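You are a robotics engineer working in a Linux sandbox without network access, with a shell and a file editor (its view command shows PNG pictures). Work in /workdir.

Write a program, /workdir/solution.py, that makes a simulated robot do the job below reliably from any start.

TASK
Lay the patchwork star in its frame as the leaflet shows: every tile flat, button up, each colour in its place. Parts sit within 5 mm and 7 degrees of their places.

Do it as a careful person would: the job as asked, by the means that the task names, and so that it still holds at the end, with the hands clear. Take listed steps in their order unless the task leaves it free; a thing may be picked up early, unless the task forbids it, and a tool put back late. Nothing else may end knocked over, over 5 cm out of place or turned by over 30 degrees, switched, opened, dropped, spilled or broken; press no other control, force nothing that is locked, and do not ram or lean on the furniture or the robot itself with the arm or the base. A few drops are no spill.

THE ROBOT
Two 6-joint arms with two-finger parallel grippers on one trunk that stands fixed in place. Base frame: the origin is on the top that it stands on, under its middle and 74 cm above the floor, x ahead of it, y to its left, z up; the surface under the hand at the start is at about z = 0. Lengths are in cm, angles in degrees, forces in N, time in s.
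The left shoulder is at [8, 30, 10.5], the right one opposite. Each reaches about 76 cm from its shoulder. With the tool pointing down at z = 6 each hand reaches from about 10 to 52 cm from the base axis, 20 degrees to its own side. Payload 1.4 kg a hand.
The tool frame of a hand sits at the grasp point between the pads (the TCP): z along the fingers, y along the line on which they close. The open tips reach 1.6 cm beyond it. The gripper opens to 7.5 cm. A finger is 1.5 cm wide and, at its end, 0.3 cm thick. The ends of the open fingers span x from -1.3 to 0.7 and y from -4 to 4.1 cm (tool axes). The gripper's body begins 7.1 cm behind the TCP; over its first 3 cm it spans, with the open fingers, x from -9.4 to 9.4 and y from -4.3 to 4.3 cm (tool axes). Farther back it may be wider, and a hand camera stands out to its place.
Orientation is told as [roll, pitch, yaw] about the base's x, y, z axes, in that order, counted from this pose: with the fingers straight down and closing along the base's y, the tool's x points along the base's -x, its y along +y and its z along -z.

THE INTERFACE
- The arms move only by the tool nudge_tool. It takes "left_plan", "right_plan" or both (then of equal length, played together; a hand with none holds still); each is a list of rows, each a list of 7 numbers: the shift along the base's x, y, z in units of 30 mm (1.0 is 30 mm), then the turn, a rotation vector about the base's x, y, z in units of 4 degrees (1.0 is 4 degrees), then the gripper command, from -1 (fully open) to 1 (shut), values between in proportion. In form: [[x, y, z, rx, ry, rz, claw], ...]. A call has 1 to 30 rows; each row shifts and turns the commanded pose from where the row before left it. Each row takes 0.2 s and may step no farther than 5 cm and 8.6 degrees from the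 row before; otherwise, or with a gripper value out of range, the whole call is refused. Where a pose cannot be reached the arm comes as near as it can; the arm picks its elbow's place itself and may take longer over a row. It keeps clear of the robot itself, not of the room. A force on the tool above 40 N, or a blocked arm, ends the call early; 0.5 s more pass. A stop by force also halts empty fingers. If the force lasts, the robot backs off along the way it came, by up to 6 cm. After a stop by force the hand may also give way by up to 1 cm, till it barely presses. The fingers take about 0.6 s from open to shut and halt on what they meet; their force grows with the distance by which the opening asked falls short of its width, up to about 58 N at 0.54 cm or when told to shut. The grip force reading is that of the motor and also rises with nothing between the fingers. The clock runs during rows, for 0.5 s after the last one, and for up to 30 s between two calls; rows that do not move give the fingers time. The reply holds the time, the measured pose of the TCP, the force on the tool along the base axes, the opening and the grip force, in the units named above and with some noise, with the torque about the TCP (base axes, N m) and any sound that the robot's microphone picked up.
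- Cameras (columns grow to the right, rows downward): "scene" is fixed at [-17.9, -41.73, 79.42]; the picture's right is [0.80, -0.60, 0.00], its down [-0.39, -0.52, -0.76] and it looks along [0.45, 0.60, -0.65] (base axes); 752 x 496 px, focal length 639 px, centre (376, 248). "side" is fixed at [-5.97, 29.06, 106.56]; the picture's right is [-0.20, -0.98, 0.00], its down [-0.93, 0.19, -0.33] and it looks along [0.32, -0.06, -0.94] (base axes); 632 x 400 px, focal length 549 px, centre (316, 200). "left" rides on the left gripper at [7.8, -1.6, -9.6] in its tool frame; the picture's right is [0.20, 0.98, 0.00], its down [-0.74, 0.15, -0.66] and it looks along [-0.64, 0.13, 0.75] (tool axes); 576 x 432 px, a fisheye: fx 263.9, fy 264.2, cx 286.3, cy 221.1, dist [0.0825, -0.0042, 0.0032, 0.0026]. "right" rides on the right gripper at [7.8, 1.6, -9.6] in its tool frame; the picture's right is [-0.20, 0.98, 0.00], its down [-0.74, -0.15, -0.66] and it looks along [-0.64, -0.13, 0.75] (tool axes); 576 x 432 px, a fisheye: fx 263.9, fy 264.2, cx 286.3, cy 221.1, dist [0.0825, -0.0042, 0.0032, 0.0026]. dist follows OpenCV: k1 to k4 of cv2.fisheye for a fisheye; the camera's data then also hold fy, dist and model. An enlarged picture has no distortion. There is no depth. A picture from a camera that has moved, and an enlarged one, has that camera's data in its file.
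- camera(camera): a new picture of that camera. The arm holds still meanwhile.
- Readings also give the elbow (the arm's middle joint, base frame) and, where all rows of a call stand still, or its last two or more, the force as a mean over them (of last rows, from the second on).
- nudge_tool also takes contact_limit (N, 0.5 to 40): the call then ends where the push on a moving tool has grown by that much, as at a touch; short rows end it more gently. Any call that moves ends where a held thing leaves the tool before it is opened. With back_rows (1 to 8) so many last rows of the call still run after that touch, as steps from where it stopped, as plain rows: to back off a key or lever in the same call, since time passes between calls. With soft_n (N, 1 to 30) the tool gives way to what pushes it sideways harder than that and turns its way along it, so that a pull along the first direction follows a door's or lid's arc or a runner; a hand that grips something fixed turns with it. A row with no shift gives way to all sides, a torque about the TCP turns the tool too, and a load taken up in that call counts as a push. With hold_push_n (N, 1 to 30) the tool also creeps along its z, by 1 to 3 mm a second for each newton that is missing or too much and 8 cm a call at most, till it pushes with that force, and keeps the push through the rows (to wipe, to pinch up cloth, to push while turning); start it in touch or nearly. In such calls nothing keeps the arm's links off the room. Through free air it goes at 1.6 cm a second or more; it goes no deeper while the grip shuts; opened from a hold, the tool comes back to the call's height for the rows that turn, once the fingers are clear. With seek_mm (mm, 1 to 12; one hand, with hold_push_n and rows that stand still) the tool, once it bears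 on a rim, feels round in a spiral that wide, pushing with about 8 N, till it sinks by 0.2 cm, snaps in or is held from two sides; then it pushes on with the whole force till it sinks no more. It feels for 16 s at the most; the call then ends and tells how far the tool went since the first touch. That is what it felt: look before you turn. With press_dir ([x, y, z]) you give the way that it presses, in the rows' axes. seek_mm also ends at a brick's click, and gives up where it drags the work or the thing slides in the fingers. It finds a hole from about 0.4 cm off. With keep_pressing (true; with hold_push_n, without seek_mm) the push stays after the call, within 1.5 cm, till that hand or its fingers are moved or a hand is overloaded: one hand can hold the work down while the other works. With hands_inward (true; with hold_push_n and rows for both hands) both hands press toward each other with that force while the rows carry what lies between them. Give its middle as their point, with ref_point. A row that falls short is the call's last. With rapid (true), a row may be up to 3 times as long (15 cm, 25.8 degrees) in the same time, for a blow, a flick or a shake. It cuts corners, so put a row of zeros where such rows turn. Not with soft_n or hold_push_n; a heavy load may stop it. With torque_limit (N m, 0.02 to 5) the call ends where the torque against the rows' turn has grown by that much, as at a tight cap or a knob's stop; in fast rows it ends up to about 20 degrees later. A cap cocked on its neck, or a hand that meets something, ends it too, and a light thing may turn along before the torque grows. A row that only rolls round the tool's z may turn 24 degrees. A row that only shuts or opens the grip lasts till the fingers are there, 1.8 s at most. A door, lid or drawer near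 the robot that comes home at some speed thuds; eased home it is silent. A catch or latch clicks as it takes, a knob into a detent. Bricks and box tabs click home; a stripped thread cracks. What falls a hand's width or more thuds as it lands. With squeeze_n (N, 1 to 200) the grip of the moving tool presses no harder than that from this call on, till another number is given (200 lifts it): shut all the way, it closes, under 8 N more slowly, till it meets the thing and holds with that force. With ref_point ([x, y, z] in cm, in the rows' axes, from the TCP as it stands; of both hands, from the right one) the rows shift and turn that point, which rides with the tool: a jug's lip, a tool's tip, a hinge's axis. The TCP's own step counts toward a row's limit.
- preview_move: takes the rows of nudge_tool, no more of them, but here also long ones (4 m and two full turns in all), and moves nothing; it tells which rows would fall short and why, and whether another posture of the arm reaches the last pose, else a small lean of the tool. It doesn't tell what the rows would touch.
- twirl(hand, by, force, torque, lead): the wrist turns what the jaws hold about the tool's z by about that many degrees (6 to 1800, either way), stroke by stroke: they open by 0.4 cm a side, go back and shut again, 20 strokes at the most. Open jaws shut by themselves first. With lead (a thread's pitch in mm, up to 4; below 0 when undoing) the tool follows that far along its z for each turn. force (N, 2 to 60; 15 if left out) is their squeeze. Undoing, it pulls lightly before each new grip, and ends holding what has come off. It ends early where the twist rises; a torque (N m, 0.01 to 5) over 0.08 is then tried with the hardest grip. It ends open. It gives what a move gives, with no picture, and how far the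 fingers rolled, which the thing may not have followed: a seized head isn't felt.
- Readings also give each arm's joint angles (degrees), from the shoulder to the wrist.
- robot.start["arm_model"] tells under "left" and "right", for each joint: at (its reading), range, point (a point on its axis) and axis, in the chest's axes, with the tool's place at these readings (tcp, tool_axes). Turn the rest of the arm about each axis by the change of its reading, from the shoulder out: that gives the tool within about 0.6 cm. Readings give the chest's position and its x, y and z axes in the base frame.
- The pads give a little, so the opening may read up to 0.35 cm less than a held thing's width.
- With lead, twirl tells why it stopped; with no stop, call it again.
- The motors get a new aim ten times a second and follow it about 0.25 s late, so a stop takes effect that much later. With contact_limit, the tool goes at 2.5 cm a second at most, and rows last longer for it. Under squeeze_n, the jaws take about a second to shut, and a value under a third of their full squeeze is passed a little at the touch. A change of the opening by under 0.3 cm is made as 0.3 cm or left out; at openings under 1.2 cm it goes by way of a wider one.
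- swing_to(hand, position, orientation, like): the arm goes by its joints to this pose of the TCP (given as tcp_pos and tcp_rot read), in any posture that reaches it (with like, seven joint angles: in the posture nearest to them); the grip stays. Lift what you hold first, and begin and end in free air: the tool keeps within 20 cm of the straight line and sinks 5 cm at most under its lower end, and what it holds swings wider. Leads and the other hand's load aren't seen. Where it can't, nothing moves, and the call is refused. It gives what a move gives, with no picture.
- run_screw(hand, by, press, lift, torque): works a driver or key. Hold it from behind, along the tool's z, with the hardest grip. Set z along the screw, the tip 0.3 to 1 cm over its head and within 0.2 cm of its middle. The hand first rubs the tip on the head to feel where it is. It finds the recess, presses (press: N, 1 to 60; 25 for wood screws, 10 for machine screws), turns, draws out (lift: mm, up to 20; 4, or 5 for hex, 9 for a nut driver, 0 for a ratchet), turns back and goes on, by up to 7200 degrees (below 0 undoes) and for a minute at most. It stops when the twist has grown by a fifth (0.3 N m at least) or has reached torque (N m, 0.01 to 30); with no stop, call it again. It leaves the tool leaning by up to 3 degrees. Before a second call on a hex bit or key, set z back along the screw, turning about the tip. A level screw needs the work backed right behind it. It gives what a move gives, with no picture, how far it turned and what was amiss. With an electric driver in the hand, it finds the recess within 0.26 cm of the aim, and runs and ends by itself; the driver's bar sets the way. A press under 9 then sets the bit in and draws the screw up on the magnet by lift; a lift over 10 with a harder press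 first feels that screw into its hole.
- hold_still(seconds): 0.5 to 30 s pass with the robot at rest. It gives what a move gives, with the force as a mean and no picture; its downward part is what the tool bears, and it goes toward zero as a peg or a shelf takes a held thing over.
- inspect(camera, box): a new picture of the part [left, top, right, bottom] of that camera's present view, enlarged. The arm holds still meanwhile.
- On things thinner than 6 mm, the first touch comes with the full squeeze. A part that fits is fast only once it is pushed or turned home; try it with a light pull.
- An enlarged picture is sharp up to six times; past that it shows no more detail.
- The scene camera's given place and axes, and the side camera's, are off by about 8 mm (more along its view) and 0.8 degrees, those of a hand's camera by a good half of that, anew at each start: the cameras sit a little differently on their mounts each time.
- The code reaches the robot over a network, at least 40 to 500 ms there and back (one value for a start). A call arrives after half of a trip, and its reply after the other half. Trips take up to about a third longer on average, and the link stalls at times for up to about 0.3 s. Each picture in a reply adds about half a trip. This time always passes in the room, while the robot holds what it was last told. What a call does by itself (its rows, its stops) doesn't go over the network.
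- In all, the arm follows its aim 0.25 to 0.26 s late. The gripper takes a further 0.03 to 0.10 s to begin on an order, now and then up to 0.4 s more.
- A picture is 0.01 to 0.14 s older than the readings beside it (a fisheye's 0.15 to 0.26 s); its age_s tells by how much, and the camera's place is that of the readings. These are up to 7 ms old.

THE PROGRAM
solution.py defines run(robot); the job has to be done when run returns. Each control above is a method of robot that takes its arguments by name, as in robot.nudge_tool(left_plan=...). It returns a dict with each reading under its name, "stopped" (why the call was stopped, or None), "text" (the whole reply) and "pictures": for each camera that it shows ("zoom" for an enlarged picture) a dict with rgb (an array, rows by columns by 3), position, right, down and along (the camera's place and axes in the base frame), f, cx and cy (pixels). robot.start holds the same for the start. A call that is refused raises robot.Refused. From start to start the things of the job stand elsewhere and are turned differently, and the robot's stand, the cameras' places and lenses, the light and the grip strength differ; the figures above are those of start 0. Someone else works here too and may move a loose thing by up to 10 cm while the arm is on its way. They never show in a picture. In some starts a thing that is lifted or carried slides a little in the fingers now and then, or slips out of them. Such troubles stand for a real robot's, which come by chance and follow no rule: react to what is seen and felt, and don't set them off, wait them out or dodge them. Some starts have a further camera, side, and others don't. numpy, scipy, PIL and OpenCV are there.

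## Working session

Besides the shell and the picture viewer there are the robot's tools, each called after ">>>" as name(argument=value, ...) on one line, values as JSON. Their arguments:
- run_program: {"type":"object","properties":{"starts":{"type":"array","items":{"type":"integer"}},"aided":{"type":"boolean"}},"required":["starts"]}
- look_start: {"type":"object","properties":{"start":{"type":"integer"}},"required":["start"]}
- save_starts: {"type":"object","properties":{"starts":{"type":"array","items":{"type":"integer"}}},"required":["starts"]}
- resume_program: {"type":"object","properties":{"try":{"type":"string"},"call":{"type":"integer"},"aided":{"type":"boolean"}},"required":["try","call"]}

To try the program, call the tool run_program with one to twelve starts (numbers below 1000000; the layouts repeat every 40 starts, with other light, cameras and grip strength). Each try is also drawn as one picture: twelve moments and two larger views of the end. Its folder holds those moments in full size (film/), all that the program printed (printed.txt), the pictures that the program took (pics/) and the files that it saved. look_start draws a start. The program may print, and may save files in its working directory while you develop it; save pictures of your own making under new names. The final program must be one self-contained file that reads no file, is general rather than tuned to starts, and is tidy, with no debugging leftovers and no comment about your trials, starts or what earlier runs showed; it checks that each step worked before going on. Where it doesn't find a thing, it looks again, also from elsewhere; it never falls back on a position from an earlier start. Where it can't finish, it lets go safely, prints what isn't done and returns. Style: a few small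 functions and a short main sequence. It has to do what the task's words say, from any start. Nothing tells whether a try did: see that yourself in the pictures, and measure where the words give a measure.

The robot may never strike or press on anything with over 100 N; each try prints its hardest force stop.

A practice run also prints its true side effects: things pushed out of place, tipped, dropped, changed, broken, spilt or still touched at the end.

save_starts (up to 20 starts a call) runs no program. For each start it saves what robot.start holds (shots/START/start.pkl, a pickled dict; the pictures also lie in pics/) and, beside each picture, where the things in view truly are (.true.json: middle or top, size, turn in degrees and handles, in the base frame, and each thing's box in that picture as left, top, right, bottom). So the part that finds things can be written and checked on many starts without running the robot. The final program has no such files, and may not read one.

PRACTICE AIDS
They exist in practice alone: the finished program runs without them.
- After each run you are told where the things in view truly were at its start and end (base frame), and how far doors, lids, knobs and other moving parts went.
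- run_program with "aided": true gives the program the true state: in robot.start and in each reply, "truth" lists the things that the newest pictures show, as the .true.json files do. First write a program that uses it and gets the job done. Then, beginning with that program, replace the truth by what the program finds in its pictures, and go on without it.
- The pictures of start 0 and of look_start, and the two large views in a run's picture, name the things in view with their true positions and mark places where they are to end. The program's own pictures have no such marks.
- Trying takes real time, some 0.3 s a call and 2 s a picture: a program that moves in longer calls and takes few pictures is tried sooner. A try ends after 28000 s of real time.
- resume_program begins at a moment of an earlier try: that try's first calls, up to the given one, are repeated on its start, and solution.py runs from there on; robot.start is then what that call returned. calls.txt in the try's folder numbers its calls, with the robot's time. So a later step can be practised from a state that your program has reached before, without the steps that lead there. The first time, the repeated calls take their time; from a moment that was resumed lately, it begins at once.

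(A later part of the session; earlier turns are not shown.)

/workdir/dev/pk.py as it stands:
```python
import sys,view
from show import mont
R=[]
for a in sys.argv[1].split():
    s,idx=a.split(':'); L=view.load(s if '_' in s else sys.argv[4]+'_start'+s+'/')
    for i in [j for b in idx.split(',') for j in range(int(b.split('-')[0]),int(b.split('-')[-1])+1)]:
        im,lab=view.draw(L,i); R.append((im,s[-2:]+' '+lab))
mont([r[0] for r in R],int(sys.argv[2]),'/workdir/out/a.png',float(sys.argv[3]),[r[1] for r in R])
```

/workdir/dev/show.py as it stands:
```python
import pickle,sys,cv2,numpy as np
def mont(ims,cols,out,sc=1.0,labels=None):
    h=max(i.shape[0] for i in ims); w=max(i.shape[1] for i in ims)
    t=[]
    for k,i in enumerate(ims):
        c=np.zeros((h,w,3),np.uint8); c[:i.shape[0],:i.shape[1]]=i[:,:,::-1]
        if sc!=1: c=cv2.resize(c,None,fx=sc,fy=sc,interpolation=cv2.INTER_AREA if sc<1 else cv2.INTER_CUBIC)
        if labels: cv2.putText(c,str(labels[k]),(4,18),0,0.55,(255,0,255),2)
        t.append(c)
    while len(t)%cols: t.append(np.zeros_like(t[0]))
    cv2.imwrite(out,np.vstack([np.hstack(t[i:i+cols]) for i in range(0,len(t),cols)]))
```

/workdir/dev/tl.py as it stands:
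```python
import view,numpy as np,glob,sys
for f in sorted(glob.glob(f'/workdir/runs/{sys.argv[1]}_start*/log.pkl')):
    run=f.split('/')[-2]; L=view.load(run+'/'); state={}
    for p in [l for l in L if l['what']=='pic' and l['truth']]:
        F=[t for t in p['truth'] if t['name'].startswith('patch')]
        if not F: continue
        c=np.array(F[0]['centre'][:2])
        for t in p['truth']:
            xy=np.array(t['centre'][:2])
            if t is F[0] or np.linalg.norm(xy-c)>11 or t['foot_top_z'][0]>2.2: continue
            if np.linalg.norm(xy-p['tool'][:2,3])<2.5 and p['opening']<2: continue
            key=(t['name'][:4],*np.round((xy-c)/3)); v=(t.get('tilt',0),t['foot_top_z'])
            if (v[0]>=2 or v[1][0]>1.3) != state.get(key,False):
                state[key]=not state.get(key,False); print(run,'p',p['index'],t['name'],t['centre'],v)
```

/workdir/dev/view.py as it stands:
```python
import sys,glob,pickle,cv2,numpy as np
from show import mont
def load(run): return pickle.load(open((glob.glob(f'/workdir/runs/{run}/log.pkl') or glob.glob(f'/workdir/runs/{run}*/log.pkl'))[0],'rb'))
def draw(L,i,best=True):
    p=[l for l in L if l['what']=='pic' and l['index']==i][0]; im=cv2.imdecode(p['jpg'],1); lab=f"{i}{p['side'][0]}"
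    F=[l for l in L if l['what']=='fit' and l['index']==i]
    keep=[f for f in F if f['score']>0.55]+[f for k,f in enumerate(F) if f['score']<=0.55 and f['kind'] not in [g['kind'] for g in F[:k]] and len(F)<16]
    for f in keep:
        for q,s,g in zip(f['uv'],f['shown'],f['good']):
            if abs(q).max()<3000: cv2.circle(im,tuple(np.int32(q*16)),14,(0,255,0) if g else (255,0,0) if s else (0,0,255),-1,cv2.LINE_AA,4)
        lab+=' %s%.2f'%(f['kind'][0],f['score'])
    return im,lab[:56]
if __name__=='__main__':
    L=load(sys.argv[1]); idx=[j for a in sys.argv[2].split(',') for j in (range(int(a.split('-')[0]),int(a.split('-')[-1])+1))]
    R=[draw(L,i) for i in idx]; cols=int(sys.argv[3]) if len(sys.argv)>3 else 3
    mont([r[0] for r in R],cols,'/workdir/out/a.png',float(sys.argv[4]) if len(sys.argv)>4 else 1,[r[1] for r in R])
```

>>> run_program(starts=[5,10,12,13,14,16,17,18,20,24,25,63], aided=true)

```text
start 5: the program ran to its end; ended at 1067 s after 672 calls; force stops 0; side effects: none; picture: runs/019_start5/film.png
truly, at the start (base frame, cm): patchwork frame middle [25.9, 28.7, 1.0], turned -85.0 degrees; pink centre tile middle [38.0, 55.0, 1.7], turned -87.0 degrees; red point tile middle [19.7, 8.6, 1.7], turned -177.0 degrees; red point tile middle [26.9, -6.6, 1.7], turned -94.0 degrees; red point tile middle [34.1, 1.0, 1.7], turned 2.0 degrees; red point tile middle [41.3, 8.6, 1.7], turned 88.0 degrees; blue point tile middle [19.7, 1.0, 1.7], turned -87.0 degrees; blue point tile middle [26.9, 8.6, 1.7], turned -4.0 degrees; blue point tile middle [34.1, -6.6, 1.7], turned 92.0 degrees; blue point tile middle [41.3, 1.0, 1.7], turned 178.0 degrees; white triangle tile middle [5.1, 60.6, 1.2], turned 13.0 degrees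; white triangle tile middle [7.9, 46.9, 1.2], turned -128.0 degrees; white triangle tile middle [27.5, 61.0, 1.7], turned -88.0 degrees; white triangle tile middle [23.5, 49.6, 1.7], turned -174.0 degrees; yellow corner tile middle [19.7, -6.6, 1.7], turned -87.0 degrees; yellow corner tile middle [26.9, 1.0, 1.7], turned -94.0 degrees
truly, at the end (base frame, cm): patchwork frame middle [25.7, 28.4, 1.0], turned -84.0 degrees; pink centre tile middle [25.8, 28.5, 2.4], turned -84.0 degrees; red point tile middle [32.2, 31.4, 2.4], turned -85.0 degrees; red point tile middle [22.6, 34.9, 2.4], turned 5.0 degrees; red point tile middle [19.1, 25.3, 2.4], turned 96.0 degrees; red point tile middle [28.7, 21.8, 2.4], turned -174.0 degrees; blue point tile middle [24.0, 21.3, 2.4], turned -85.0 degrees; blue point tile middle [27.4, 35.4, 2.4], turned 96.0 degrees; blue point tile middle [32.7, 26.8, 2.4], turned 6.0 degrees; blue point tile middle [18.7, 30.0, 2.4], turned -174.0 degrees; white triangle tile middle [26.3, 21.6, 2.4], turned 6.0 degrees; white triangle tile middle [32.4, 29.0, 2.4], turned 96.0 degrees; white triangle tile middle [18.9, 27.7, 2.4], turned -84.0 degrees; white triangle tile middle [25.1, 35.2, 2.4], turned -174.0 degrees; yellow corner tile middle [19.6, 20.9, 2.4], turned 6.0 degrees; yellow corner tile middle [31.8, 35.8, 2.4], turned 6.0 degrees
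[502 p130 t846] TROUBLE the blue tile is no longer where it lay
The star is laid.
real 1750 cpu 72 sim 1066.5 {'preview_move': (105, 59), 'nudge_tool': (369, 1236), 'camera': (89, 174), 'inspect': (109, 195)} from 07:27:03

start 10: the program ran to its end; ended at 1094 s after 644 calls; force stops 0; side effects: none; picture: runs/019_start10/film.png
truly, at the start (base frame, cm): patchwork frame middle [26.7, 26.8, 1.0], turned -93.0 degrees; pink centre tile middle [38.0, 55.0, 1.7], turned -87.0 degrees; red point tile middle [19.7, 8.6, 1.7], turned -177.0 degrees; red point tile middle [26.9, -6.6, 1.7], turned -94.0 degrees; red point tile middle [34.1, 1.0, 1.7], turned 2.0 degrees; red point tile middle [41.3, 8.6, 1.7], turned 88.0 degrees; blue point tile middle [19.7, 1.0, 1.7], turned -87.0 degrees; blue point tile middle [26.9, 8.6, 1.7], turned -4.0 degrees; blue point tile middle [34.1, -6.6, 1.7], turned 92.0 degrees; blue point tile middle [41.3, 1.0, 1.7], turned 178.0 degrees; white triangle tile middle [6.9, 67.8, 1.2], turned -97.0 degrees; white triangle tile middle [21.7, 46.1, 1.7], turned -143.0 degrees; white triangle tile middle [27.5, 61.0, 1.7], turned -88.0 degrees; white triangle tile middle [5.1, 47.3, 1.2], turned 50.0 degrees; yellow corner tile middle [19.7, -6.6, 1.7], turned -87.0 degrees; yellow corner tile middle [26.9, 1.0, 1.7], turned -94.0 degrees
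truly, at the end (base frame, cm): patchwork frame middle [26.1, 26.3, 1.0], turned -93.0 degrees; pink centre tile middle [26.2, 26.4, 2.4], turned -93.0 degrees; red point tile middle [33.0, 28.2, 2.4], turned -93.0 degrees; red point tile middle [24.1, 33.2, 2.4], turned -3.0 degrees; red point tile middle [19.2, 24.3, 2.4], turned 87.0 degrees; red point tile middle [27.9, 19.4, 2.4], turned 177.0 degrees; blue point tile middle [32.8, 23.6, 2.4], turned -3.0 degrees; blue point tile middle [28.6, 33.0, 2.4], turned 87.0 degrees; blue point tile middle [23.4, 19.6, 2.4], turned -93.0 degrees; blue point tile middle [19.4, 29.0, 2.4], turned 176.0 degrees; white triangle tile middle [26.4, 33.1, 2.4], turned 177.0 degrees; white triangle tile middle [32.9, 25.9, 2.4], turned 87.0 degrees; white triangle tile middle [19.3, 26.5, 2.4], turned -93.0 degrees; white triangle tile middle [25.6, 19.5, 2.4], turned -3.0 degrees; yellow corner tile middle [33.2, 32.8, 2.4], turned -3.0 degrees; yellow corner tile middle [18.9, 19.9, 2.4], turned -3.0 degrees
The star is laid.
real 1765 cpu 64 sim 1093.8 {'preview_move': (89, 62), 'nudge_tool': (364, 1248), 'camera': (83, 174), 'inspect': (108, 212)} from 07:26:31

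start 12: the program ran to its end; ended at 1260 s after 723 calls; force stops 0; side effects: none; picture: runs/019_start12/film.png
truly, at the start (base frame, cm): patchwork frame middle [30.3, 13.7, 1.0], turned -86.0 degrees; pink centre tile middle [43.0, 40.0, 1.7], turned -87.0 degrees; red point tile middle [24.7, -6.4, 1.7], turned -177.0 degrees; red point tile middle [31.9, -21.6, 1.7], turned -94.0 degrees; red point tile middle [39.1, -14.0, 1.7], turned 2.0 degrees; red point tile middle [46.3, -6.4, 1.7], turned 88.0 degrees; blue point tile middle [24.7, -14.0, 1.7], turned -87.0 degrees; blue point tile middle [31.9, -6.4, 1.7], turned -4.0 degrees; blue point tile middle [39.1, -21.6, 1.7], turned 92.0 degrees; blue point tile middle [46.3, -14.0, 1.7], turned 178.0 degrees; white triangle tile middle [17.7, 56.6, 1.2], turned 123.0 degrees; white triangle tile middle [28.8, 32.4, 1.7], turned 159.0 degrees; white triangle tile middle [32.5, 46.0, 1.7], turned -88.0 degrees; white triangle tile middle [14.9, 38.8, 1.2], turned 23.0 degrees; yellow corner tile middle [14.2, -5.6, 1.2], turned 34.0 degrees; yellow corner tile middle [31.9, -14.0, 1.7], turned -94.0 degrees
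truly, at the end (base frame, cm): patchwork frame middle [30.3, 13.7, 1.0], turned -86.0 degrees; pink centre tile middle [30.3, 13.8, 2.4], turned -175.0 degrees; red point tile middle [36.9, 16.5, 2.4], turned -86.0 degrees; red point tile middle [27.4, 20.3, 2.4], turned 4.0 degrees; red point tile middle [23.7, 10.8, 2.4], turned 94.0 degrees; red point tile middle [33.1, 7.0, 2.4], turned -176.0 degrees; blue point tile middle [32.1, 20.6, 2.4], turned 94.0 degrees; blue point tile middle [37.2, 11.8, 2.4], turned 4.0 degrees; blue point tile middle [23.2, 15.4, 2.4], turned -178.0 degrees; blue point tile middle [28.4, 6.7, 2.4], turned -86.0 degrees; white triangle tile middle [30.8, 6.9, 2.4], turned 4.0 degrees; white triangle tile middle [37.0, 14.2, 2.4], turned 94.0 degrees; white triangle tile middle [29.6, 20.5, 2.4], turned -176.0 degrees; white triangle tile middle [23.5, 13.0, 2.4], turned -86.0 degrees; yellow corner tile middle [23.0, 19.9, 2.4], turned -177.0 degrees; yellow corner tile middle [37.5, 7.4, 2.4], turned -86.0 degrees
[641 p165 t1162] TROUBLE the left arm was held up (stopped in row 8 (left hand): the held thing left the tool;
The star is laid.
real 1962 cpu 81 sim 1260.1 {'preview_move': (108, 74), 'nudge_tool': (405, 1369), 'camera': (93, 200), 'inspect': (116, 224), 'swing_to': (1, 0)} from 07:27:22

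start 13: the program ran to its end; ended at 1172 s after 630 calls; force stops 0; side effects: none; picture: runs/019_start13/film.png
truly, at the start (base frame, cm): patchwork frame middle [28.1, 8.1, 1.0], turned -93.0 degrees; pink centre tile middle [37.3, 35.0, 1.7], turned -85.0 degrees; red point tile middle [19.7, -11.4, 1.7], turned -177.0 degrees; red point tile middle [26.9, -26.6, 1.7], turned -94.0 degrees; red point tile middle [34.1, -19.0, 1.7], turned 2.0 degrees; red point tile middle [41.3, -11.4, 1.7], turned 88.0 degrees; blue point tile middle [19.7, -19.0, 1.7], turned -87.0 degrees; blue point tile middle [26.9, -11.4, 1.7], turned -4.0 degrees; blue point tile middle [34.1, -26.6, 1.7], turned 92.0 degrees; blue point tile middle [41.3, -19.0, 1.7], turned 178.0 degrees; white triangle tile middle [5.2, 46.1, 1.2], turned -25.0 degrees; white triangle tile middle [19.5, 28.5, 1.7], turned -92.0 degrees; white triangle tile middle [22.8, 39.6, 1.7], turned 55.0 degrees; white triangle tile middle [27.0, 28.7, 1.7], turned -90.0 degrees; yellow corner tile middle [19.7, -26.6, 1.7], turned -87.0 degrees; yellow corner tile middle [26.9, -19.0, 1.7], turned -94.0 degrees
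truly, at the end (base frame, cm): patchwork frame middle [28.1, 7.9, 1.0], turned -93.0 degrees; pink centre tile middle [28.2, 8.0, 2.4], turned 177.0 degrees; red point tile middle [35.0, 9.8, 2.4], turned -93.0 degrees; red point tile middle [26.2, 14.8, 2.4], turned -3.0 degrees; red point tile middle [21.2, 5.9, 2.4], turned 87.0 degrees; red point tile middle [30.1, 1.0, 2.4], turned 177.0 degrees; blue point tile middle [34.8, 5.3, 2.4], turned -3.0 degrees; blue point tile middle [30.8, 14.6, 2.4], turned 87.0 degrees; blue point tile middle [21.4, 10.6, 2.4], turned 176.0 degrees; blue point tile middle [25.4, 1.2, 2.4], turned -93.0 degrees; white triangle tile middle [34.9, 7.6, 2.4], turned 87.0 degrees; white triangle tile middle [28.4, 14.7, 2.4], turned 177.0 degrees; white triangle tile middle [27.9, 1.1, 2.4], turned -3.0 degrees; white triangle tile middle [21.3, 8.2, 2.4], turned -93.0 degrees; yellow corner tile middle [20.9, 1.5, 2.4], turned -3.0 degrees; yellow corner tile middle [34.5, 0.8, 2.4], turned -93.0 degrees
The star is laid.
real 1847 cpu 64 sim 1172.2 {'preview_move': (90, 66), 'nudge_tool': (348, 1278), 'camera': (82, 198), 'inspect': (110, 222)} from 07:26:52

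start 14: the program ran to its end; ended at 1271 s after 679 calls; force stops 0; side effects: none; picture: runs/019_start14/film.png
truly, at the start (base frame, cm): patchwork frame middle [31.4, 13.2, 1.0], turned -93.0 degrees; pink centre tile middle [43.0, 40.0, 1.7], turned -87.0 degrees; red point tile middle [24.7, -6.4, 1.7], turned -177.0 degrees; red point tile middle [31.9, -21.6, 1.7], turned -94.0 degrees; red point tile middle [39.1, -14.0, 1.7], turned 2.0 degrees; red point tile middle [46.3, -6.4, 1.7], turned 88.0 degrees; blue point tile middle [24.7, -14.0, 1.7], turned -87.0 degrees; blue point tile middle [31.9, -6.4, 1.7], turned -4.0 degrees; blue point tile middle [39.1, -21.6, 1.7], turned 92.0 degrees; blue point tile middle [46.3, -14.0, 1.7], turned 178.0 degrees; white triangle tile middle [13.7, 40.1, 1.2], turned 174.0 degrees; white triangle tile middle [25.0, 34.0, 1.7], turned -94.0 degrees; white triangle tile middle [27.1, 47.4, 1.7], turned 137.0 degrees; white triangle tile middle [32.5, 34.0, 1.7], turned -92.0 degrees; yellow corner tile middle [14.3, -6.1, 1.2], turned 31.0 degrees; yellow corner tile middle [31.9, -14.0, 1.7], turned -94.0 degrees
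truly, at the end (base frame, cm): patchwork frame middle [31.3, 13.1, 1.0], turned -93.0 degrees; pink centre tile middle [31.4, 13.2, 2.4], turned -92.0 degrees; red point tile middle [38.2, 15.1, 2.4], turned -93.0 degrees; red point tile middle [29.2, 20.1, 2.4], turned -3.0 degrees; red point tile middle [24.3, 11.1, 2.4], turned 87.0 degrees; red point tile middle [33.2, 6.2, 2.4], turned 177.0 degrees; blue point tile middle [33.9, 19.8, 2.4], turned 87.0 degrees; blue point tile middle [38.0, 10.4, 2.4], turned -3.0 degrees; blue point tile middle [24.6, 15.8, 2.4], turned 177.0 degrees; blue point tile middle [28.6, 6.4, 2.4], turned -93.0 degrees; white triangle tile middle [30.9, 6.3, 2.4], turned -3.0 degrees; white triangle tile middle [31.7, 19.9, 2.4], turned 177.0 degrees; white triangle tile middle [38.1, 12.6, 2.4], turned 87.0 degrees; white triangle tile middle [24.5, 13.6, 2.4], turned -93.0 degrees; yellow corner tile middle [38.4, 19.6, 2.4], turned 87.0 degrees; yellow corner tile middle [24.1, 6.7, 2.4], turned -93.0 degrees
The star is laid.
real 1927 cpu 65 sim 1270.9 {'preview_move': (102, 78), 'nudge_tool': (385, 1357), 'camera': (82, 192), 'inspect': (110, 218)} from 07:26:52

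start 16: the program ran to its end; ended at 1224 s after 661 calls; force stops 0; side effects: none; picture: runs/019_start16/film.png
truly, at the start (base frame, cm): patchwork frame middle [30.5, 3.0, 1.0], turned -90.0 degrees; pink centre tile middle [43.0, 30.0, 1.7], turned -87.0 degrees; red point tile middle [24.7, -16.4, 1.7], turned -177.0 degrees; red point tile middle [31.9, -31.6, 1.7], turned -94.0 degrees; red point tile middle [39.1, -24.0, 1.7], turned 2.0 degrees; red point tile middle [46.3, -16.4, 1.7], turned 88.0 degrees; blue point tile middle [24.7, -24.0, 1.7], turned -87.0 degrees; blue point tile middle [31.9, -16.4, 1.7], turned -4.0 degrees; blue point tile middle [39.1, -31.6, 1.7], turned 92.0 degrees; blue point tile middle [46.3, -24.0, 1.7], turned 178.0 degrees; white triangle tile middle [25.0, 36.0, 1.7], turned -87.0 degrees; white triangle tile middle [25.0, 24.0, 1.7], turned -94.0 degrees; white triangle tile middle [32.5, 36.0, 1.7], turned -88.0 degrees; white triangle tile middle [32.5, 24.0, 1.7], turned -92.0 degrees; yellow corner tile middle [16.1, -12.9, 1.2], turned -2.0 degrees; yellow corner tile middle [31.9, -24.0, 1.7], turned -94.0 degrees
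truly, at the end (base frame, cm): patchwork frame middle [30.6, 2.9, 1.0], turned -90.0 degrees; pink centre tile middle [30.7, 3.0, 2.4], turned -180.0 degrees; red point tile middle [37.4, 5.2, 2.4], turned -89.0 degrees; red point tile middle [28.3, 9.7, 2.4], turned 0.0 degrees; red point tile middle [23.8, 0.5, 2.4], turned 90.0 degrees; red point tile middle [32.9, -3.9, 2.4], turned -180.0 degrees; blue point tile middle [37.4, 0.5, 2.4], turned 0.0 degrees; blue point tile middle [33.0, 9.7, 2.4], turned 90.0 degrees; blue point tile middle [23.8, 5.3, 2.4], turned 180.0 degrees; blue point tile middle [28.2, -3.9, 2.4], turned -90.0 degrees; white triangle tile middle [37.4, 2.8, 2.4], turned 90.0 degrees; white triangle tile middle [30.4, -3.9, 2.4], turned 0.0 degrees; white triangle tile middle [30.6, 9.7, 2.4], turned -180.0 degrees; white triangle tile middle [23.8, 3.0, 2.4], turned -90.0 degrees; yellow corner tile middle [37.4, 9.7, 2.4], turned 90.0 degrees; yellow corner tile middle [23.8, -3.9, 2.4], turned -90.0 degrees
[530 p139 t1021] STRUCK ('red', 3) 0.73 0.73 [ 0.07 -0.27  0.    0.    0.    0.36]
The star is laid.
real 1897 cpu 79 sim 1224.0 {'preview_move': (99, 81), 'nudge_tool': (366, 1306), 'camera': (88, 210), 'inspect': (108, 212)} from 07:27:22

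start 17: the program ran to its end; ended at 1187 s after 667 calls; force stops 0; side effects: none; picture: runs/019_start17/film.png
truly, at the start (base frame, cm): patchwork frame middle [31.3, 2.4, 1.0], turned -94.0 degrees; pink centre tile middle [42.6, 30.3, 1.7], turned -88.0 degrees; red point tile middle [24.7, -16.4, 1.7], turned -177.0 degrees; red point tile middle [31.9, -31.6, 1.7], turned -94.0 degrees; red point tile middle [39.1, -24.0, 1.7], turned 2.0 degrees; red point tile middle [46.3, -16.4, 1.7], turned 88.0 degrees; blue point tile middle [24.7, -24.0, 1.7], turned -87.0 degrees; blue point tile middle [31.9, -16.4, 1.7], turned -4.0 degrees; blue point tile middle [39.1, -31.6, 1.7], turned 92.0 degrees; blue point tile middle [46.3, -24.0, 1.7], turned 178.0 degrees; white triangle tile middle [24.6, 36.5, 1.7], turned -88.0 degrees; white triangle tile middle [25.1, 23.0, 1.7], turned -89.0 degrees; white triangle tile middle [32.1, 36.4, 1.7], turned -89.0 degrees; white triangle tile middle [32.0, 24.4, 1.7], turned -93.0 degrees; yellow corner tile middle [24.7, -31.6, 1.7], turned -87.0 degrees; yellow corner tile middle [31.9, -24.0, 1.7], turned -94.0 degrees
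truly, at the end (base frame, cm): patchwork frame middle [31.3, 2.4, 1.0], turned -94.0 degrees; pink centre tile middle [31.3, 2.5, 2.4], turned -94.0 degrees; red point tile middle [38.3, 4.2, 2.4], turned -94.0 degrees; red point tile middle [29.4, 9.3, 2.4], turned -4.0 degrees; red point tile middle [24.3, 0.5, 2.4], turned 86.0 degrees; red point tile middle [33.2, -4.6, 2.4], turned 176.0 degrees; blue point tile middle [28.4, -4.3, 2.4], turned -94.0 degrees; blue point tile middle [37.9, -0.4, 2.4], turned -4.0 degrees; blue point tile middle [34.1, 9.0, 2.4], turned 86.0 degrees; blue point tile middle [24.6, 5.2, 2.4], turned 176.0 degrees; white triangle tile middle [38.1, 1.8, 2.4], turned 86.0 degrees; white triangle tile middle [30.7, -4.4, 2.4], turned -4.0 degrees; white triangle tile middle [31.9, 9.1, 2.4], turned 176.0 degrees; white triangle tile middle [24.5, 2.9, 2.4], turned -94.0 degrees; yellow corner tile middle [24.0, -4.0, 2.4], turned -4.0 degrees; yellow corner tile middle [37.6, -4.9, 2.4], turned -94.0 degrees
The star is laid.
real 1943 cpu 65 sim 1187.1 {'preview_move': (92, 67), 'nudge_tool': (371, 1354), 'camera': (89, 214), 'inspect': (115, 233)} from 07:26:27

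start 18: the program ran to its end; ended at 1064 s after 658 calls; force stops 0; side effects: none; picture: runs/019_start18/film.png
truly, at the start (base frame, cm): patchwork frame middle [29.7, 12.0, 1.0], turned -87.0 degrees; pink centre tile middle [43.0, 40.0, 1.7], turned -87.0 degrees; red point tile middle [24.7, -6.4, 1.7], turned -177.0 degrees; red point tile middle [31.9, -21.6, 1.7], turned -94.0 degrees; red point tile middle [39.1, -14.0, 1.7], turned 2.0 degrees; red point tile middle [46.3, -6.4, 1.7], turned 88.0 degrees; blue point tile middle [24.7, -14.0, 1.7], turned -87.0 degrees; blue point tile middle [31.9, -6.4, 1.7], turned -4.0 degrees; blue point tile middle [39.1, -21.6, 1.7], turned 92.0 degrees; blue point tile middle [46.3, -14.0, 1.7], turned 178.0 degrees; white triangle tile middle [12.7, 41.7, 1.2], turned -68.0 degrees; white triangle tile middle [22.6, 34.0, 1.7], turned 95.0 degrees; white triangle tile middle [28.8, 47.5, 1.7], turned 104.0 degrees; white triangle tile middle [32.5, 34.0, 1.7], turned -92.0 degrees; yellow corner tile middle [12.0, -5.8, 1.2], turned 6.0 degrees; yellow corner tile middle [31.9, -14.0, 1.7], turned -94.0 degrees
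truly, at the end (base frame, cm): patchwork frame middle [29.7, 12.0, 1.0], turned -87.0 degrees; pink centre tile middle [29.6, 12.0, 2.4], turned -178.0 degrees; red point tile middle [36.3, 14.6, 2.4], turned -86.0 degrees; red point tile middle [27.0, 18.7, 2.4], turned 3.0 degrees; red point tile middle [23.0, 9.2, 2.4], turned 93.0 degrees; red point tile middle [32.4, 5.3, 2.4], turned -177.0 degrees; blue point tile middle [31.6, 18.9, 2.4], turned 93.0 degrees; blue point tile middle [36.5, 10.0, 2.4], turned 3.0 degrees; blue point tile middle [22.8, 13.9, 2.4], turned -177.0 degrees; blue point tile middle [27.7, 5.0, 2.4], turned -87.0 degrees; white triangle tile middle [29.3, 18.8, 2.4], turned -177.0 degrees; white triangle tile middle [36.5, 12.2, 2.4], turned 93.0 degrees; white triangle tile middle [30.0, 5.2, 2.4], turned 3.0 degrees; white triangle tile middle [22.9, 11.5, 2.4], turned -87.0 degrees; yellow corner tile middle [22.5, 18.4, 2.4], turned 93.0 degrees; yellow corner tile middle [36.8, 5.5, 2.4], turned -87.0 degrees
[192 p50 t344] TROUBLE the left arm was held up (None)
[597 p152 t1016] STRUCK ('pink', 0) 0.85 0.77 [0.55 0.02 0.   0.   0.   0.29]
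The star is laid.
real 1762 cpu 71 sim 1063.9 {'preview_move': (112, 69), 'nudge_tool': (352, 1221), 'camera': (84, 177), 'inspect': (109, 208), 'swing_to': (1, 1)} from 07:26:28

start 20: the program ran to its end; ended at 1478 s after 1083 calls; force stops 0; side effects: none; picture: runs/019_start20/film.png
truly, at the start (base frame, cm): patchwork frame middle [30.0, 3.2, 1.0], turned -98.0 degrees; pink centre tile middle [43.0, 30.0, 1.7], turned -87.0 degrees; red point tile middle [24.7, -16.4, 1.7], turned -177.0 degrees; red point tile middle [31.9, -31.6, 1.7], turned -94.0 degrees; red point tile middle [39.1, -24.0, 1.7], turned 2.0 degrees; red point tile middle [46.3, -16.4, 1.7], turned 88.0 degrees; blue point tile middle [24.7, -24.0, 1.7], turned -87.0 degrees; blue point tile middle [31.9, -16.4, 1.7], turned -4.0 degrees; blue point tile middle [39.1, -31.6, 1.7], turned 92.0 degrees; blue point tile middle [46.3, -24.0, 1.7], turned 178.0 degrees; white triangle tile middle [25.0, 36.0, 1.7], turned -87.0 degrees; white triangle tile middle [25.0, 24.0, 1.7], turned -94.0 degrees; white triangle tile middle [32.5, 36.0, 1.7], turned -88.0 degrees; white triangle tile middle [32.5, 24.0, 1.7], turned -92.0 degrees; yellow corner tile middle [11.2, -16.9, 1.2], turned -38.0 degrees; yellow corner tile middle [31.9, -24.0, 1.7], turned -94.0 degrees
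truly, at the end (base frame, cm): patchwork frame middle [30.1, 3.2, 1.0], turned -99.0 degrees; pink centre tile middle [30.2, 3.3, 2.4], turned -98.0 degrees; red point tile middle [37.1, 4.4, 2.4], turned -98.0 degrees; red point tile middle [28.8, 10.3, 2.4], turned -9.0 degrees; red point tile middle [23.0, 1.9, 2.4], turned 81.0 degrees; red point tile middle [31.2, -3.9, 2.4], turned 172.0 degrees; blue point tile middle [36.5, -0.1, 2.4], turned -9.0 degrees; blue point tile middle [33.4, 9.6, 2.4], turned 82.0 degrees; blue point tile middle [23.6, 6.5, 2.4], turned 171.0 degrees; blue point tile middle [26.7, -3.0, 2.4], turned -99.0 degrees; white triangle tile middle [36.8, 2.2, 2.4], turned 81.0 degrees; white triangle tile middle [29.0, -3.5, 2.4], turned -9.0 degrees; white triangle tile middle [31.1, 10.0, 2.4], turned 171.0 degrees; white triangle tile middle [23.3, 4.2, 2.4], turned -98.0 degrees; yellow corner tile middle [37.8, 8.9, 2.4], turned -99.0 degrees; yellow corner tile middle [22.3, -2.5, 2.4], turned -9.0 degrees
[126 p32 t257] TROUBLE the yellow tile is no longer where it lay
[144 p34 t301] REGRIP 2.73 True
[390 p34 t314] TROUBLE a yellow tile is out of reach
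[423 p41 t480] REGRIP 2.80 True
The star is laid.
real 2316 cpu 95 sim 1478.3 {'preview_move': (492, 397), 'nudge_tool': (397, 1388), 'camera': (85, 198), 'inspect': (109, 223)} from 07:26:27

start 24: the program ran to its end; ended at 1262 s after 792 calls; force stops 0; side effects: none; picture: runs/019_start24/film.png
truly, at the start (base frame, cm): patchwork frame middle [31.3, 21.9, 1.0], turned -91.0 degrees; pink centre tile middle [43.0, 50.0, 1.7], turned -87.0 degrees; red point tile middle [24.7, 3.6, 1.7], turned -177.0 degrees; red point tile middle [31.9, -11.6, 1.7], turned -94.0 degrees; red point tile middle [39.1, -4.0, 1.7], turned 2.0 degrees; red point tile middle [46.3, 3.6, 1.7], turned 88.0 degrees; blue point tile middle [24.7, -4.0, 1.7], turned -87.0 degrees; blue point tile middle [31.9, 3.6, 1.7], turned -4.0 degrees; blue point tile middle [39.1, -11.6, 1.7], turned 92.0 degrees; blue point tile middle [46.3, -4.0, 1.7], turned 178.0 degrees; white triangle tile middle [12.7, 53.9, 1.2], turned 13.0 degrees; white triangle tile middle [11.3, 44.2, 1.2], turned 143.0 degrees; white triangle tile middle [29.9, 57.3, 1.7], turned 119.0 degrees; white triangle tile middle [31.1, 43.5, 1.7], turned -103.0 degrees; yellow corner tile middle [24.7, -11.6, 1.7], turned -87.0 degrees; yellow corner tile middle [31.9, -4.0, 1.7], turned -94.0 degrees
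truly, at the end (base frame, cm): patchwork frame middle [31.0, 22.0, 1.0], turned -90.0 degrees; pink centre tile middle [30.9, 22.0, 2.4], turned -91.0 degrees; red point tile middle [33.2, 15.1, 2.4], turned 180.0 degrees; red point tile middle [37.8, 24.3, 2.4], turned -90.0 degrees; red point tile middle [28.7, 28.8, 2.4], turned -1.0 degrees; red point tile middle [24.1, 19.6, 2.4], turned 90.0 degrees; blue point tile middle [37.8, 19.6, 2.4], turned 0.0 degrees; blue point tile middle [33.2, 28.8, 2.4], turned 89.0 degrees; blue point tile middle [24.2, 24.3, 2.4], turned 180.0 degrees; blue point tile middle [28.6, 15.2, 2.4], turned -91.0 degrees; white triangle tile middle [24.2, 21.9, 2.4], turned -90.0 degrees; white triangle tile middle [30.8, 15.1, 2.4], turned 0.0 degrees; white triangle tile middle [37.8, 22.1, 2.4], turned 90.0 degrees; white triangle tile middle [30.9, 28.8, 2.4], turned 180.0 degrees; yellow corner tile middle [37.8, 28.7, 2.4], turned 0.0 degrees; yellow corner tile middle [24.3, 28.8, 2.4], turned -1.0 degrees
[301 p84 t506] STRUCK ('yellow', 3) 0.85 0.85 [-0.26 -0.19  0.    0.    0.   -0.01]
[484 p127 t806] STRUCK ('red', 2) 0.90 0.90 [ 0.35 -0.21  0.    0.    0.    0.15]
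[505 p133 t833] STRUCK ('yellow', 3) 0.63 0.63 [-0.31 -0.06  0.    0.    0.    0.44]
The star is laid.
real 1992 cpu 74 sim 1262.3 {'preview_move': (116, 55), 'nudge_tool': (452, 1458), 'camera': (96, 183), 'inspect': (128, 218)} from 07:27:40

start 25: the program ran to its end; ended at 1049 s after 646 calls; force stops 0; side effects: none; picture: runs/019_start25/film.png
truly, at the start (base frame, cm): patchwork frame middle [34.1, 3.0, 1.0], turned -100.0 degrees; pink centre tile middle [43.0, 30.0, 1.7], turned -87.0 degrees; red point tile middle [24.7, -16.4, 1.7], turned -177.0 degrees; red point tile middle [31.9, -31.6, 1.7], turned -94.0 degrees; red point tile middle [39.1, -24.0, 1.7], turned 2.0 degrees; red point tile middle [46.3, -16.4, 1.7], turned 88.0 degrees; blue point tile middle [24.7, -24.0, 1.7], turned -87.0 degrees; blue point tile middle [31.9, -16.4, 1.7], turned -4.0 degrees; blue point tile middle [39.1, -31.6, 1.7], turned 92.0 degrees; blue point tile middle [46.3, -24.0, 1.7], turned 178.0 degrees; white triangle tile middle [25.0, 36.0, 1.7], turned -87.0 degrees; white triangle tile middle [22.9, 23.3, 1.7], turned 125.0 degrees; white triangle tile middle [32.5, 36.0, 1.7], turned -88.0 degrees; white triangle tile middle [32.5, 24.0, 1.7], turned -92.0 degrees; yellow corner tile middle [10.7, -12.4, 1.2], turned -90.0 degrees; yellow corner tile middle [31.9, -24.0, 1.7], turned -94.0 degrees
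truly, at the end (base frame, cm): patchwork frame middle [33.9, 2.9, 1.0], turned -100.0 degrees; pink centre tile middle [33.8, 3.0, 2.4], turned -101.0 degrees; red point tile middle [41.1, 4.0, 2.4], turned -100.0 degrees; red point tile middle [32.8, 10.0, 2.4], turned -11.0 degrees; red point tile middle [26.8, 1.8, 2.4], turned 79.0 degrees; red point tile middle [35.0, -4.2, 2.4], turned 170.0 degrees; blue point tile middle [30.4, -3.4, 2.4], turned -101.0 degrees; blue point tile middle [40.1, -0.6, 2.4], turned -11.0 degrees; blue point tile middle [37.4, 9.2, 2.4], turned 80.0 degrees; blue point tile middle [27.6, 6.3, 2.4], turned 170.0 degrees; white triangle tile middle [35.2, 9.6, 2.4], turned 170.0 degrees; white triangle tile middle [40.5, 1.6, 2.4], turned 79.0 degrees; white triangle tile middle [27.2, 4.0, 2.4], turned -100.0 degrees; white triangle tile middle [32.7, -3.8, 2.4], turned -10.0 degrees; yellow corner tile middle [41.8, 8.4, 2.4], turned -10.0 degrees; yellow corner tile middle [39.4, -5.0, 2.4], turned -100.0 degrees
The star is laid.
real 1753 cpu 64 sim 1048.9 {'preview_move': (91, 52), 'nudge_tool': (366, 1252), 'camera': (81, 163), 'inspect': (108, 207)} from 07:27:27

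start 63: the program ran to its end; ended at 1143 s after 760 calls; force stops 0; side effects: none; picture: runs/019_start63/film.png
truly, at the start (base frame, cm): patchwork frame middle [29.6, 7.8, 1.0], turned -82.0 degrees; pink centre tile middle [43.0, 35.0, 1.7], turned -87.0 degrees; red point tile middle [24.7, -11.4, 1.7], turned -177.0 degrees; red point tile middle [31.9, -26.6, 1.7], turned -94.0 degrees; red point tile middle [39.1, -19.0, 1.7], turned 2.0 degrees; red point tile middle [46.3, -11.4, 1.7], turned 88.0 degrees; blue point tile middle [24.7, -19.0, 1.7], turned -87.0 degrees; blue point tile middle [31.9, -11.4, 1.7], turned -4.0 degrees; blue point tile middle [39.1, -26.6, 1.7], turned 92.0 degrees; blue point tile middle [46.3, -19.0, 1.7], turned 178.0 degrees; white triangle tile middle [13.2, 38.4, 1.2], turned 83.0 degrees; white triangle tile middle [25.0, 29.0, 1.7], turned -94.0 degrees; white triangle tile middle [32.5, 41.0, 1.7], turned -88.0 degrees; white triangle tile middle [32.5, 29.0, 1.7], turned -92.0 degrees; yellow corner tile middle [7.4, -12.8, 1.2], turned -84.0 degrees; yellow corner tile middle [31.9, -19.0, 1.7], turned -94.0 degrees
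truly, at the end (base frame, cm): patchwork frame middle [29.6, 7.7, 1.0], turned -82.0 degrees; pink centre tile middle [29.7, 7.9, 2.4], turned -172.0 degrees; red point tile middle [36.1, 11.0, 2.4], turned -83.0 degrees; red point tile middle [26.4, 14.2, 2.4], turned 8.0 degrees; red point tile middle [23.2, 4.5, 2.4], turned 98.0 degrees; red point tile middle [32.7, 1.3, 2.4], turned -172.0 degrees; blue point tile middle [36.7, 6.3, 2.4], turned 8.0 degrees; blue point tile middle [31.0, 14.8, 2.4], turned 98.0 degrees; blue point tile middle [22.5, 9.0, 2.4], turned -173.0 degrees; blue point tile middle [28.3, 0.7, 2.4], turned -82.0 degrees; white triangle tile middle [30.5, 1.0, 2.4], turned 8.0 degrees; white triangle tile middle [22.9, 6.7, 2.4], turned -82.0 degrees; white triangle tile middle [36.4, 8.6, 2.4], turned 98.0 degrees; white triangle tile middle [28.6, 14.5, 2.4], turned -172.0 degrees; yellow corner tile middle [35.5, 15.4, 2.4], turned 8.0 degrees; yellow corner tile middle [23.8, 0.1, 2.4], turned -82.0 degrees
[234 p56 t350] TROUBLE the left arm was held up (None)
The star is laid.
real 1856 cpu 79 sim 1142.5 {'preview_move': (186, 112), 'nudge_tool': (375, 1263), 'camera': (88, 185), 'inspect': (110, 201), 'swing_to': (1, 0)} from 07:26:55
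```

```bash
cd /workdir && ls runs/019_start20; head -c 600 runs/019_start20/printed.txt; echo; ls runs/019_start20/film | head -20; for s in 5 18 20 24 63; do echo "== $s"; grep -B5 -A1 "TROUBLE\|STRUCK\|REGRIP" runs/019_start$s/log.txt | grep -v "still\|^--" | cut -c1-170 | head -36; done
```

```text
calls.txt
film
film.png
log.pkl
log.txt
pics
printed.txt
solution.py
[126 p32 t257] TROUBLE the yellow tile is no longer where it lay
[144 p34 t301] REGRIP 2.73 True
[390 p34 t314] TROUBLE a yellow tile is out of reach
[423 p41 t480] REGRIP 2.80 True
The star is laid.
real 2316 cpu 95 sim 1478.3 {'preview_move': (492, 397), 'nudge_tool': (397, 1388), 'camera': (85, 198), 'inspect': (109, 223)} from 07:26:27

00_0s.png
01_48s.png
02_99s.png
03_141s.png
04_234s.png
05_334s.png
06_514s.png
07_715s.png
08_883s.png
09_1035s.png
10_1279s.png
11_1478s.png
== 5
[494 p128 t833] frame left [25.84 28.25  0.14 -0.   -0.    6.31] 0.98 tilt [ 0.18 -2.79]
[494 p128 t833] seat ('blue', 0) [ 0.2  -0.21 -0.1   0.49  0.17  0.15] -0.27 True
[498 p129 t839] frame left [25.76 28.06  0.11  0.    0.    6.16] 0.99 tilt [-0.04 -3.37]
[498 p129 t839] laid y1:-0.03 y0:-0.01 y2:-0.06 y3:0.00 w3:0.14 w0:-0.01 w1:0.03 w2:0.00 r3:-0.07 r2:-0.01 r1:-0.07 r0:-0.08 b0:-0.05
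[499 p129 t839] plan left 0.07 tried 1 lean 0 [ 19.41   1.3    0.4  -86.29] [-14.57   0.28 -18.76]
[502 p130 t846] TROUBLE the blue tile is no longer where it lay
[505 p131 t850] lookout left [23.    0.56] [-64.24 -35.77] True
== 18
[182 p49 t327] seat ('white', 2) [-0.03  0.03 -0.04 -0.35 -0.23  0.03] -0.03 True
[186 p50 t333] frame left [29.55 12.72  0.3  -0.   -0.    4.38] 0.97 tilt [ 3.   -2.48]
[186 p50 t333] laid y1:-0.04 y2:-0.03 y3:-0.01 y0:-0.04 w2:-0.02
[187 p50 t333] plan left 0.94 tried 1 lean 0 [ 12.97  40.9    0.33 114.61] [-17.72  -1.64  30.84]
[190 p50 t344] EXTRA None ["left hand out of reach, approached as far as the arm can:row 11 (row 11: the arm would meet the robot's body; short by 0.4 cm and 0.0 degrees)
[192 p50 t344] TROUBLE the left arm was held up (None)
[195 p51 t352] lookout left [19.44 43.44] [ 40.83 -37.22] True
[592 p150 t1010] held [ 0.18 -0.03 -2.86 -2.34  4.89 44.84] 0.62
[593 p151 t1010] frame left [29.68 12.43  0.06 -0.   -0.    4.4 ] 0.98 tilt [ 2.88 -1.89]
[593 p151 t1010] seat ('pink', 0) [ 0.33  0.11  0.03  0.31 -0.51  0.08] -0.00 True
[597 p152 t1016] frame left [29.69 12.52  0.09  0.    0.    4.42] 0.99 tilt [ 2.77 -2.21]
[597 p152 t1016] STRUCK ('pink', 0) 0.85 0.77 [0.55 0.02 0.   0.   0.   0.29]
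[597 p152 t1016] laid y1:-0.02 y2:-0.04 y3:0.05 y0:0.06 w2:0.02 w0:-0.03 w3:0.04 w1:-0.06 r3:0.09 r1:-0.13 r2:-0.04 r0:-0.11 b2:-0.09 b3:0.08 b0:-0.05 b1:-0.11
== 20
[113 p30 t227] frame right [ 28.97   4.07   0.4   -0.    -0.   -10.69] 0.97 tilt [-0.44  2.28]
[113 p30 t227] seat ('yellow', 1) [ 0.11  0.04 -0.04 -0.45  0.83 -0.05] -0.11 True
[117 p31 t233] frame right [ 29.05   3.96   0.35  -0.    -0.   -10.73] 0.99 tilt [-0.36  2.09]
[117 p31 t233] laid y3:-0.03 y2:-0.07 y1:-0.05
[122 p31 t246] plan left 2.00 tried 1 lean 16 [  11.02  -16.41    0.16 -129.21] [-25.46 -14.12 -45.42]
[126 p32 t257] TROUBLE the yellow tile is no longer where it lay
[132 p33 t273] lookout right [ 19.44 -16.56] [44.82  0.29] True
[138 p33 t286] plan left 2.09 tried 2 lean 16 [  10.83  -16.46    0.09 -129.46] [-28.55 -10.42 -30.17]
[142 p34 t297] hover [   9.94  -18.7     1.18   13.1     0.72 -124.61] 0.46 off 2.40 False
[144 p34 t301] REGRIP 2.73 True
[390 p34 t314] TROUBLE a yellow tile is out of reach
[393 p35 t405] lookout left [31.11 36.73] [ 10.51 -35.44] True
[408 p39 t445] search [0, 4, 4, 4, 1]
[411 p40 t454] lookout right [ 19.44 -16.56] [50.72 34.67] True
[411 p40 t454] search [1, 4, 4, 4, 1]
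[417 p40 t466] plan left 2.10 tried 2 lean 16 [  10.76  -16.5     0.19 -129.51] [-28.42 -10.51 -30.14]
[421 p41 t477] hover [   9.76  -18.85    1.31    3.17   -2.45 -126.22] 0.86 off 2.55 False
[423 p41 t480] REGRIP 2.80 True
[562 p41 t494] plan right 3.99 tried 28 lean -30 [  9.76 -18.85   1.31  53.73] [ -4.85   2.93 -10.12]
== 24
[297 p83 t500] held [ 0.11  0.07 -2.66  1.43  0.42 14.49] 0.67
[297 p83 t500] frame left [31.14 22.47  0.22 -0.    0.   -0.83] 0.96 tilt [-3.75 -5.49]
[297 p83 t500] seat ('white', 0) [ 0.03  0.03 -0.02 -0.87 -0.26 -0.08] -0.03 True
[301 p84 t506] frame left [31.01 22.43  0.21 -0.    0.   -1.07] 0.96 tilt [-3.78 -5.77]
[301 p84 t506] STRUCK ('yellow', 3) 0.85 0.85 [-0.26 -0.19  0.    0.    0.   -0.01]
[301 p84 t506] laid y1:-0.05 y0:0.05 y2:-0.08 w1:-0.04 w2:0.12 w3:0.12 w0:-0.03
[479 p125 t800] held [  0.31   0.06  -2.7    0.36  -0.38 -45.68] 0.69
[480 p126 t800] frame left [31.15 22.86  0.4  -0.    0.   -0.59] 0.93 tilt [-3.94 -5.21]
[480 p126 t800] seat ('red', 3) [-0.05  0.18 -0.21  0.02  0.15 -0.38] -0.19 True
[484 p127 t806] frame left [30.94 22.92  0.4   0.   -0.   -0.6 ] 0.94 tilt [-4.08 -4.76]
[484 p127 t806] STRUCK ('red', 2) 0.90 0.90 [ 0.35 -0.21  0.    0.    0.    0.15]
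[484 p127 t806] laid y1:-0.12 y0:-0.04 y2:0.08 w1:-0.04 w2:0.11 w3:0.01 w0:-0.02 y3:0.03 r1:-0.02 r0:-0.11 r3:-0.07
[500 p131 t828] held [   0.47    0.05   -2.88    0.62    0.04 -150.24] 0.44
[501 p132 t828] frame left [31.27 23.15  0.32 -0.    0.   -0.85] 0.98 tilt [-4.42 -5.66]
[501 p132 t828] seat ('red', 2) [-0.18  0.15 -0.35 -0.29 -0.28  0.45] -0.21 True
[505 p133 t833] frame left [31.23 23.28  0.33 -0.    0.   -0.76] 0.99 tilt [-4.08 -5.54]
[505 p133 t833] STRUCK ('yellow', 3) 0.63 0.63 [-0.31 -0.06  0.    0.    0.    0.44]
[505 p133 t833] laid y1:-0.12 y0:0.00 y2:-0.00 w1:-0.04 w2:-0.02 w3:0.01 w0:0.02 r1:-0.02 r0:-0.11 r3:-0.13 r2:-0.08
== 63
[186 p55 t328] seat ('yellow', 0) [-0.15 -0.05  0.15 -0.97  0.56  0.03] 0.14 True
[190 p56 t334] frame left [29.94  7.41  0.05 -0.    0.    7.57] 0.92 tilt [1.48 2.09]
[190 p56 t334] laid y2:-0.01 y3:-0.06 y1:0.06 y0:0.08
[229 p56 t334] plan left 3.29 tried 10 lean -30 [ 13.57  38.89   0.25 -96.02] [ -9.29 -12.78  19.55]
[232 p56 t350] EXTRA None ["left hand out of reach, approached as far as the arm can:row 9 (row 9: the arm would meet the robot's body; short by 0.6 cm and 0.0 degrees)"]
[234 p56 t350] TROUBLE the left arm was held up (None)
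[237 p57 t359] lookout left [19.44 43.44] [ 39.88 -35.6 ] True
```

```bash
cd /workdir/dev && timeout 100 python pk.py "20:32,34,41 18:150,151,152 5:130,131" 4 0.8 019; timeout 100 python tl.py 019; timeout 100 python - <<'E'
import view,numpy as np
L=view.load('019_start18/')
for p in [l for l in L if l['what']=='pic' and l['index'] in (149,150,152,153,156)]:
    print('p',p['index'], p['tool'][:3,3].round(2),[(t['centre'],t['tilt'],t['yaw']) for t in p['truth'] if t['name'][:3] in ('pin','pat')])
L=view.load('019_start5/')
for p in [l for l in L if l['what']=='pic' and l['index'] in (10,100,129,130,131,132)]:
    print('p',p['index'], p['tool'][:3,3].round(2),[(t['centre'],t['tilt'],t['yaw']) for t in p['truth'] if t['name'][:3] in ('blu',)])
E
```

```text
019_start24 p 179 blue point tile [24.2, 24.4, 2.7] (1, [1.5, 4.0])
019_start24 p 181 blue point tile [24.2, 24.3, 2.4] (0, [1.2, 3.6])
019_start63 p 97 red point tile [23.1, 4.4, 2.6] (1, [1.4, 3.9])
019_start63 p 99 red point tile [23.1, 4.5, 2.4] (0, [1.2, 3.6])
p 149 [29.23 12.4   5.81] [([29.7, 12.0, 1.0], 0, -87.0), ([29.5, 11.8, 4.4], 4, -177.0)]
p 150 [29.6  12.65  4.13] [([29.7, 12.0, 1.0], 0, -87.0), ([29.9, 12.1, 2.8], 6, -177.0)]
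p 152 [29.76 12.73  8.81] [([29.7, 12.0, 1.0], 0, -87.0), ([29.6, 12.0, 2.4], 0, -177.0)]
p 153 [30.03 12.9   8.68] [([29.7, 12.0, 1.0], 0, -87.0), ([29.6, 12.0, 2.4], 0, -177.0)]
p 156 [29.41 12.66  3.88] [([29.7, 12.0, 1.0], 0, -87.0), ([29.6, 12.0, 2.4], 0, -178.0)]
p 10 [14.7  62.9  14.93] [([19.7, 1.0, 1.7], 0, -87.0), ([26.9, 8.6, 1.7], 0, -4.0), ([34.1, -6.6, 1.7], 0, 92.0), ([41.3, 1.0, 1.7], 0, 178.0)]
p 100 [29.44 23.33  8.61] [([19.7, 1.0, 1.7], 0, -87.0), ([26.9, 8.6, 1.7], 0, -4.0), ([34.1, -6.6, 1.7], 0, 92.0), ([41.3, 1.0, 1.7], 0, 178.0)]
p 129 [28.46 34.25  8.69] [([22.6, -7.7, 1.7], 0, -90.0), ([27.4, 35.5, 2.4], 0, 95.0), ([34.1, -6.6, 1.7], 0, 92.0), ([41.3, 1.0, 1.7], 0, 178.0)]
p 130 [19.04  1.35  7.71] [([22.6, -7.7, 1.7], 0, -90.0), ([27.4, 35.5, 2.4], 0, 95.0), ([34.1, -6.6, 1.7], 0, 92.0), ([41.3, 1.0, 1.7], 0, 178.0)]
p 131 [22.73  0.67 14.94] [([22.6, -7.7, 1.7], 0, -90.0), ([27.4, 35.5, 2.4], 0, 95.0), ([34.1, -6.6, 1.7], 0, 92.0), ([41.3, 1.0, 1.7], 0, 178.0)]
p 132 [22.05 -5.86  7.78] [([22.6, -7.7, 1.7], 0, -90.0), ([27.4, 35.5, 2.4], 0, 95.0), ([34.1, -6.6, 1.7], 0, 92.0), ([41.3, 1.0, 1.7], 0, 178.0)]
```

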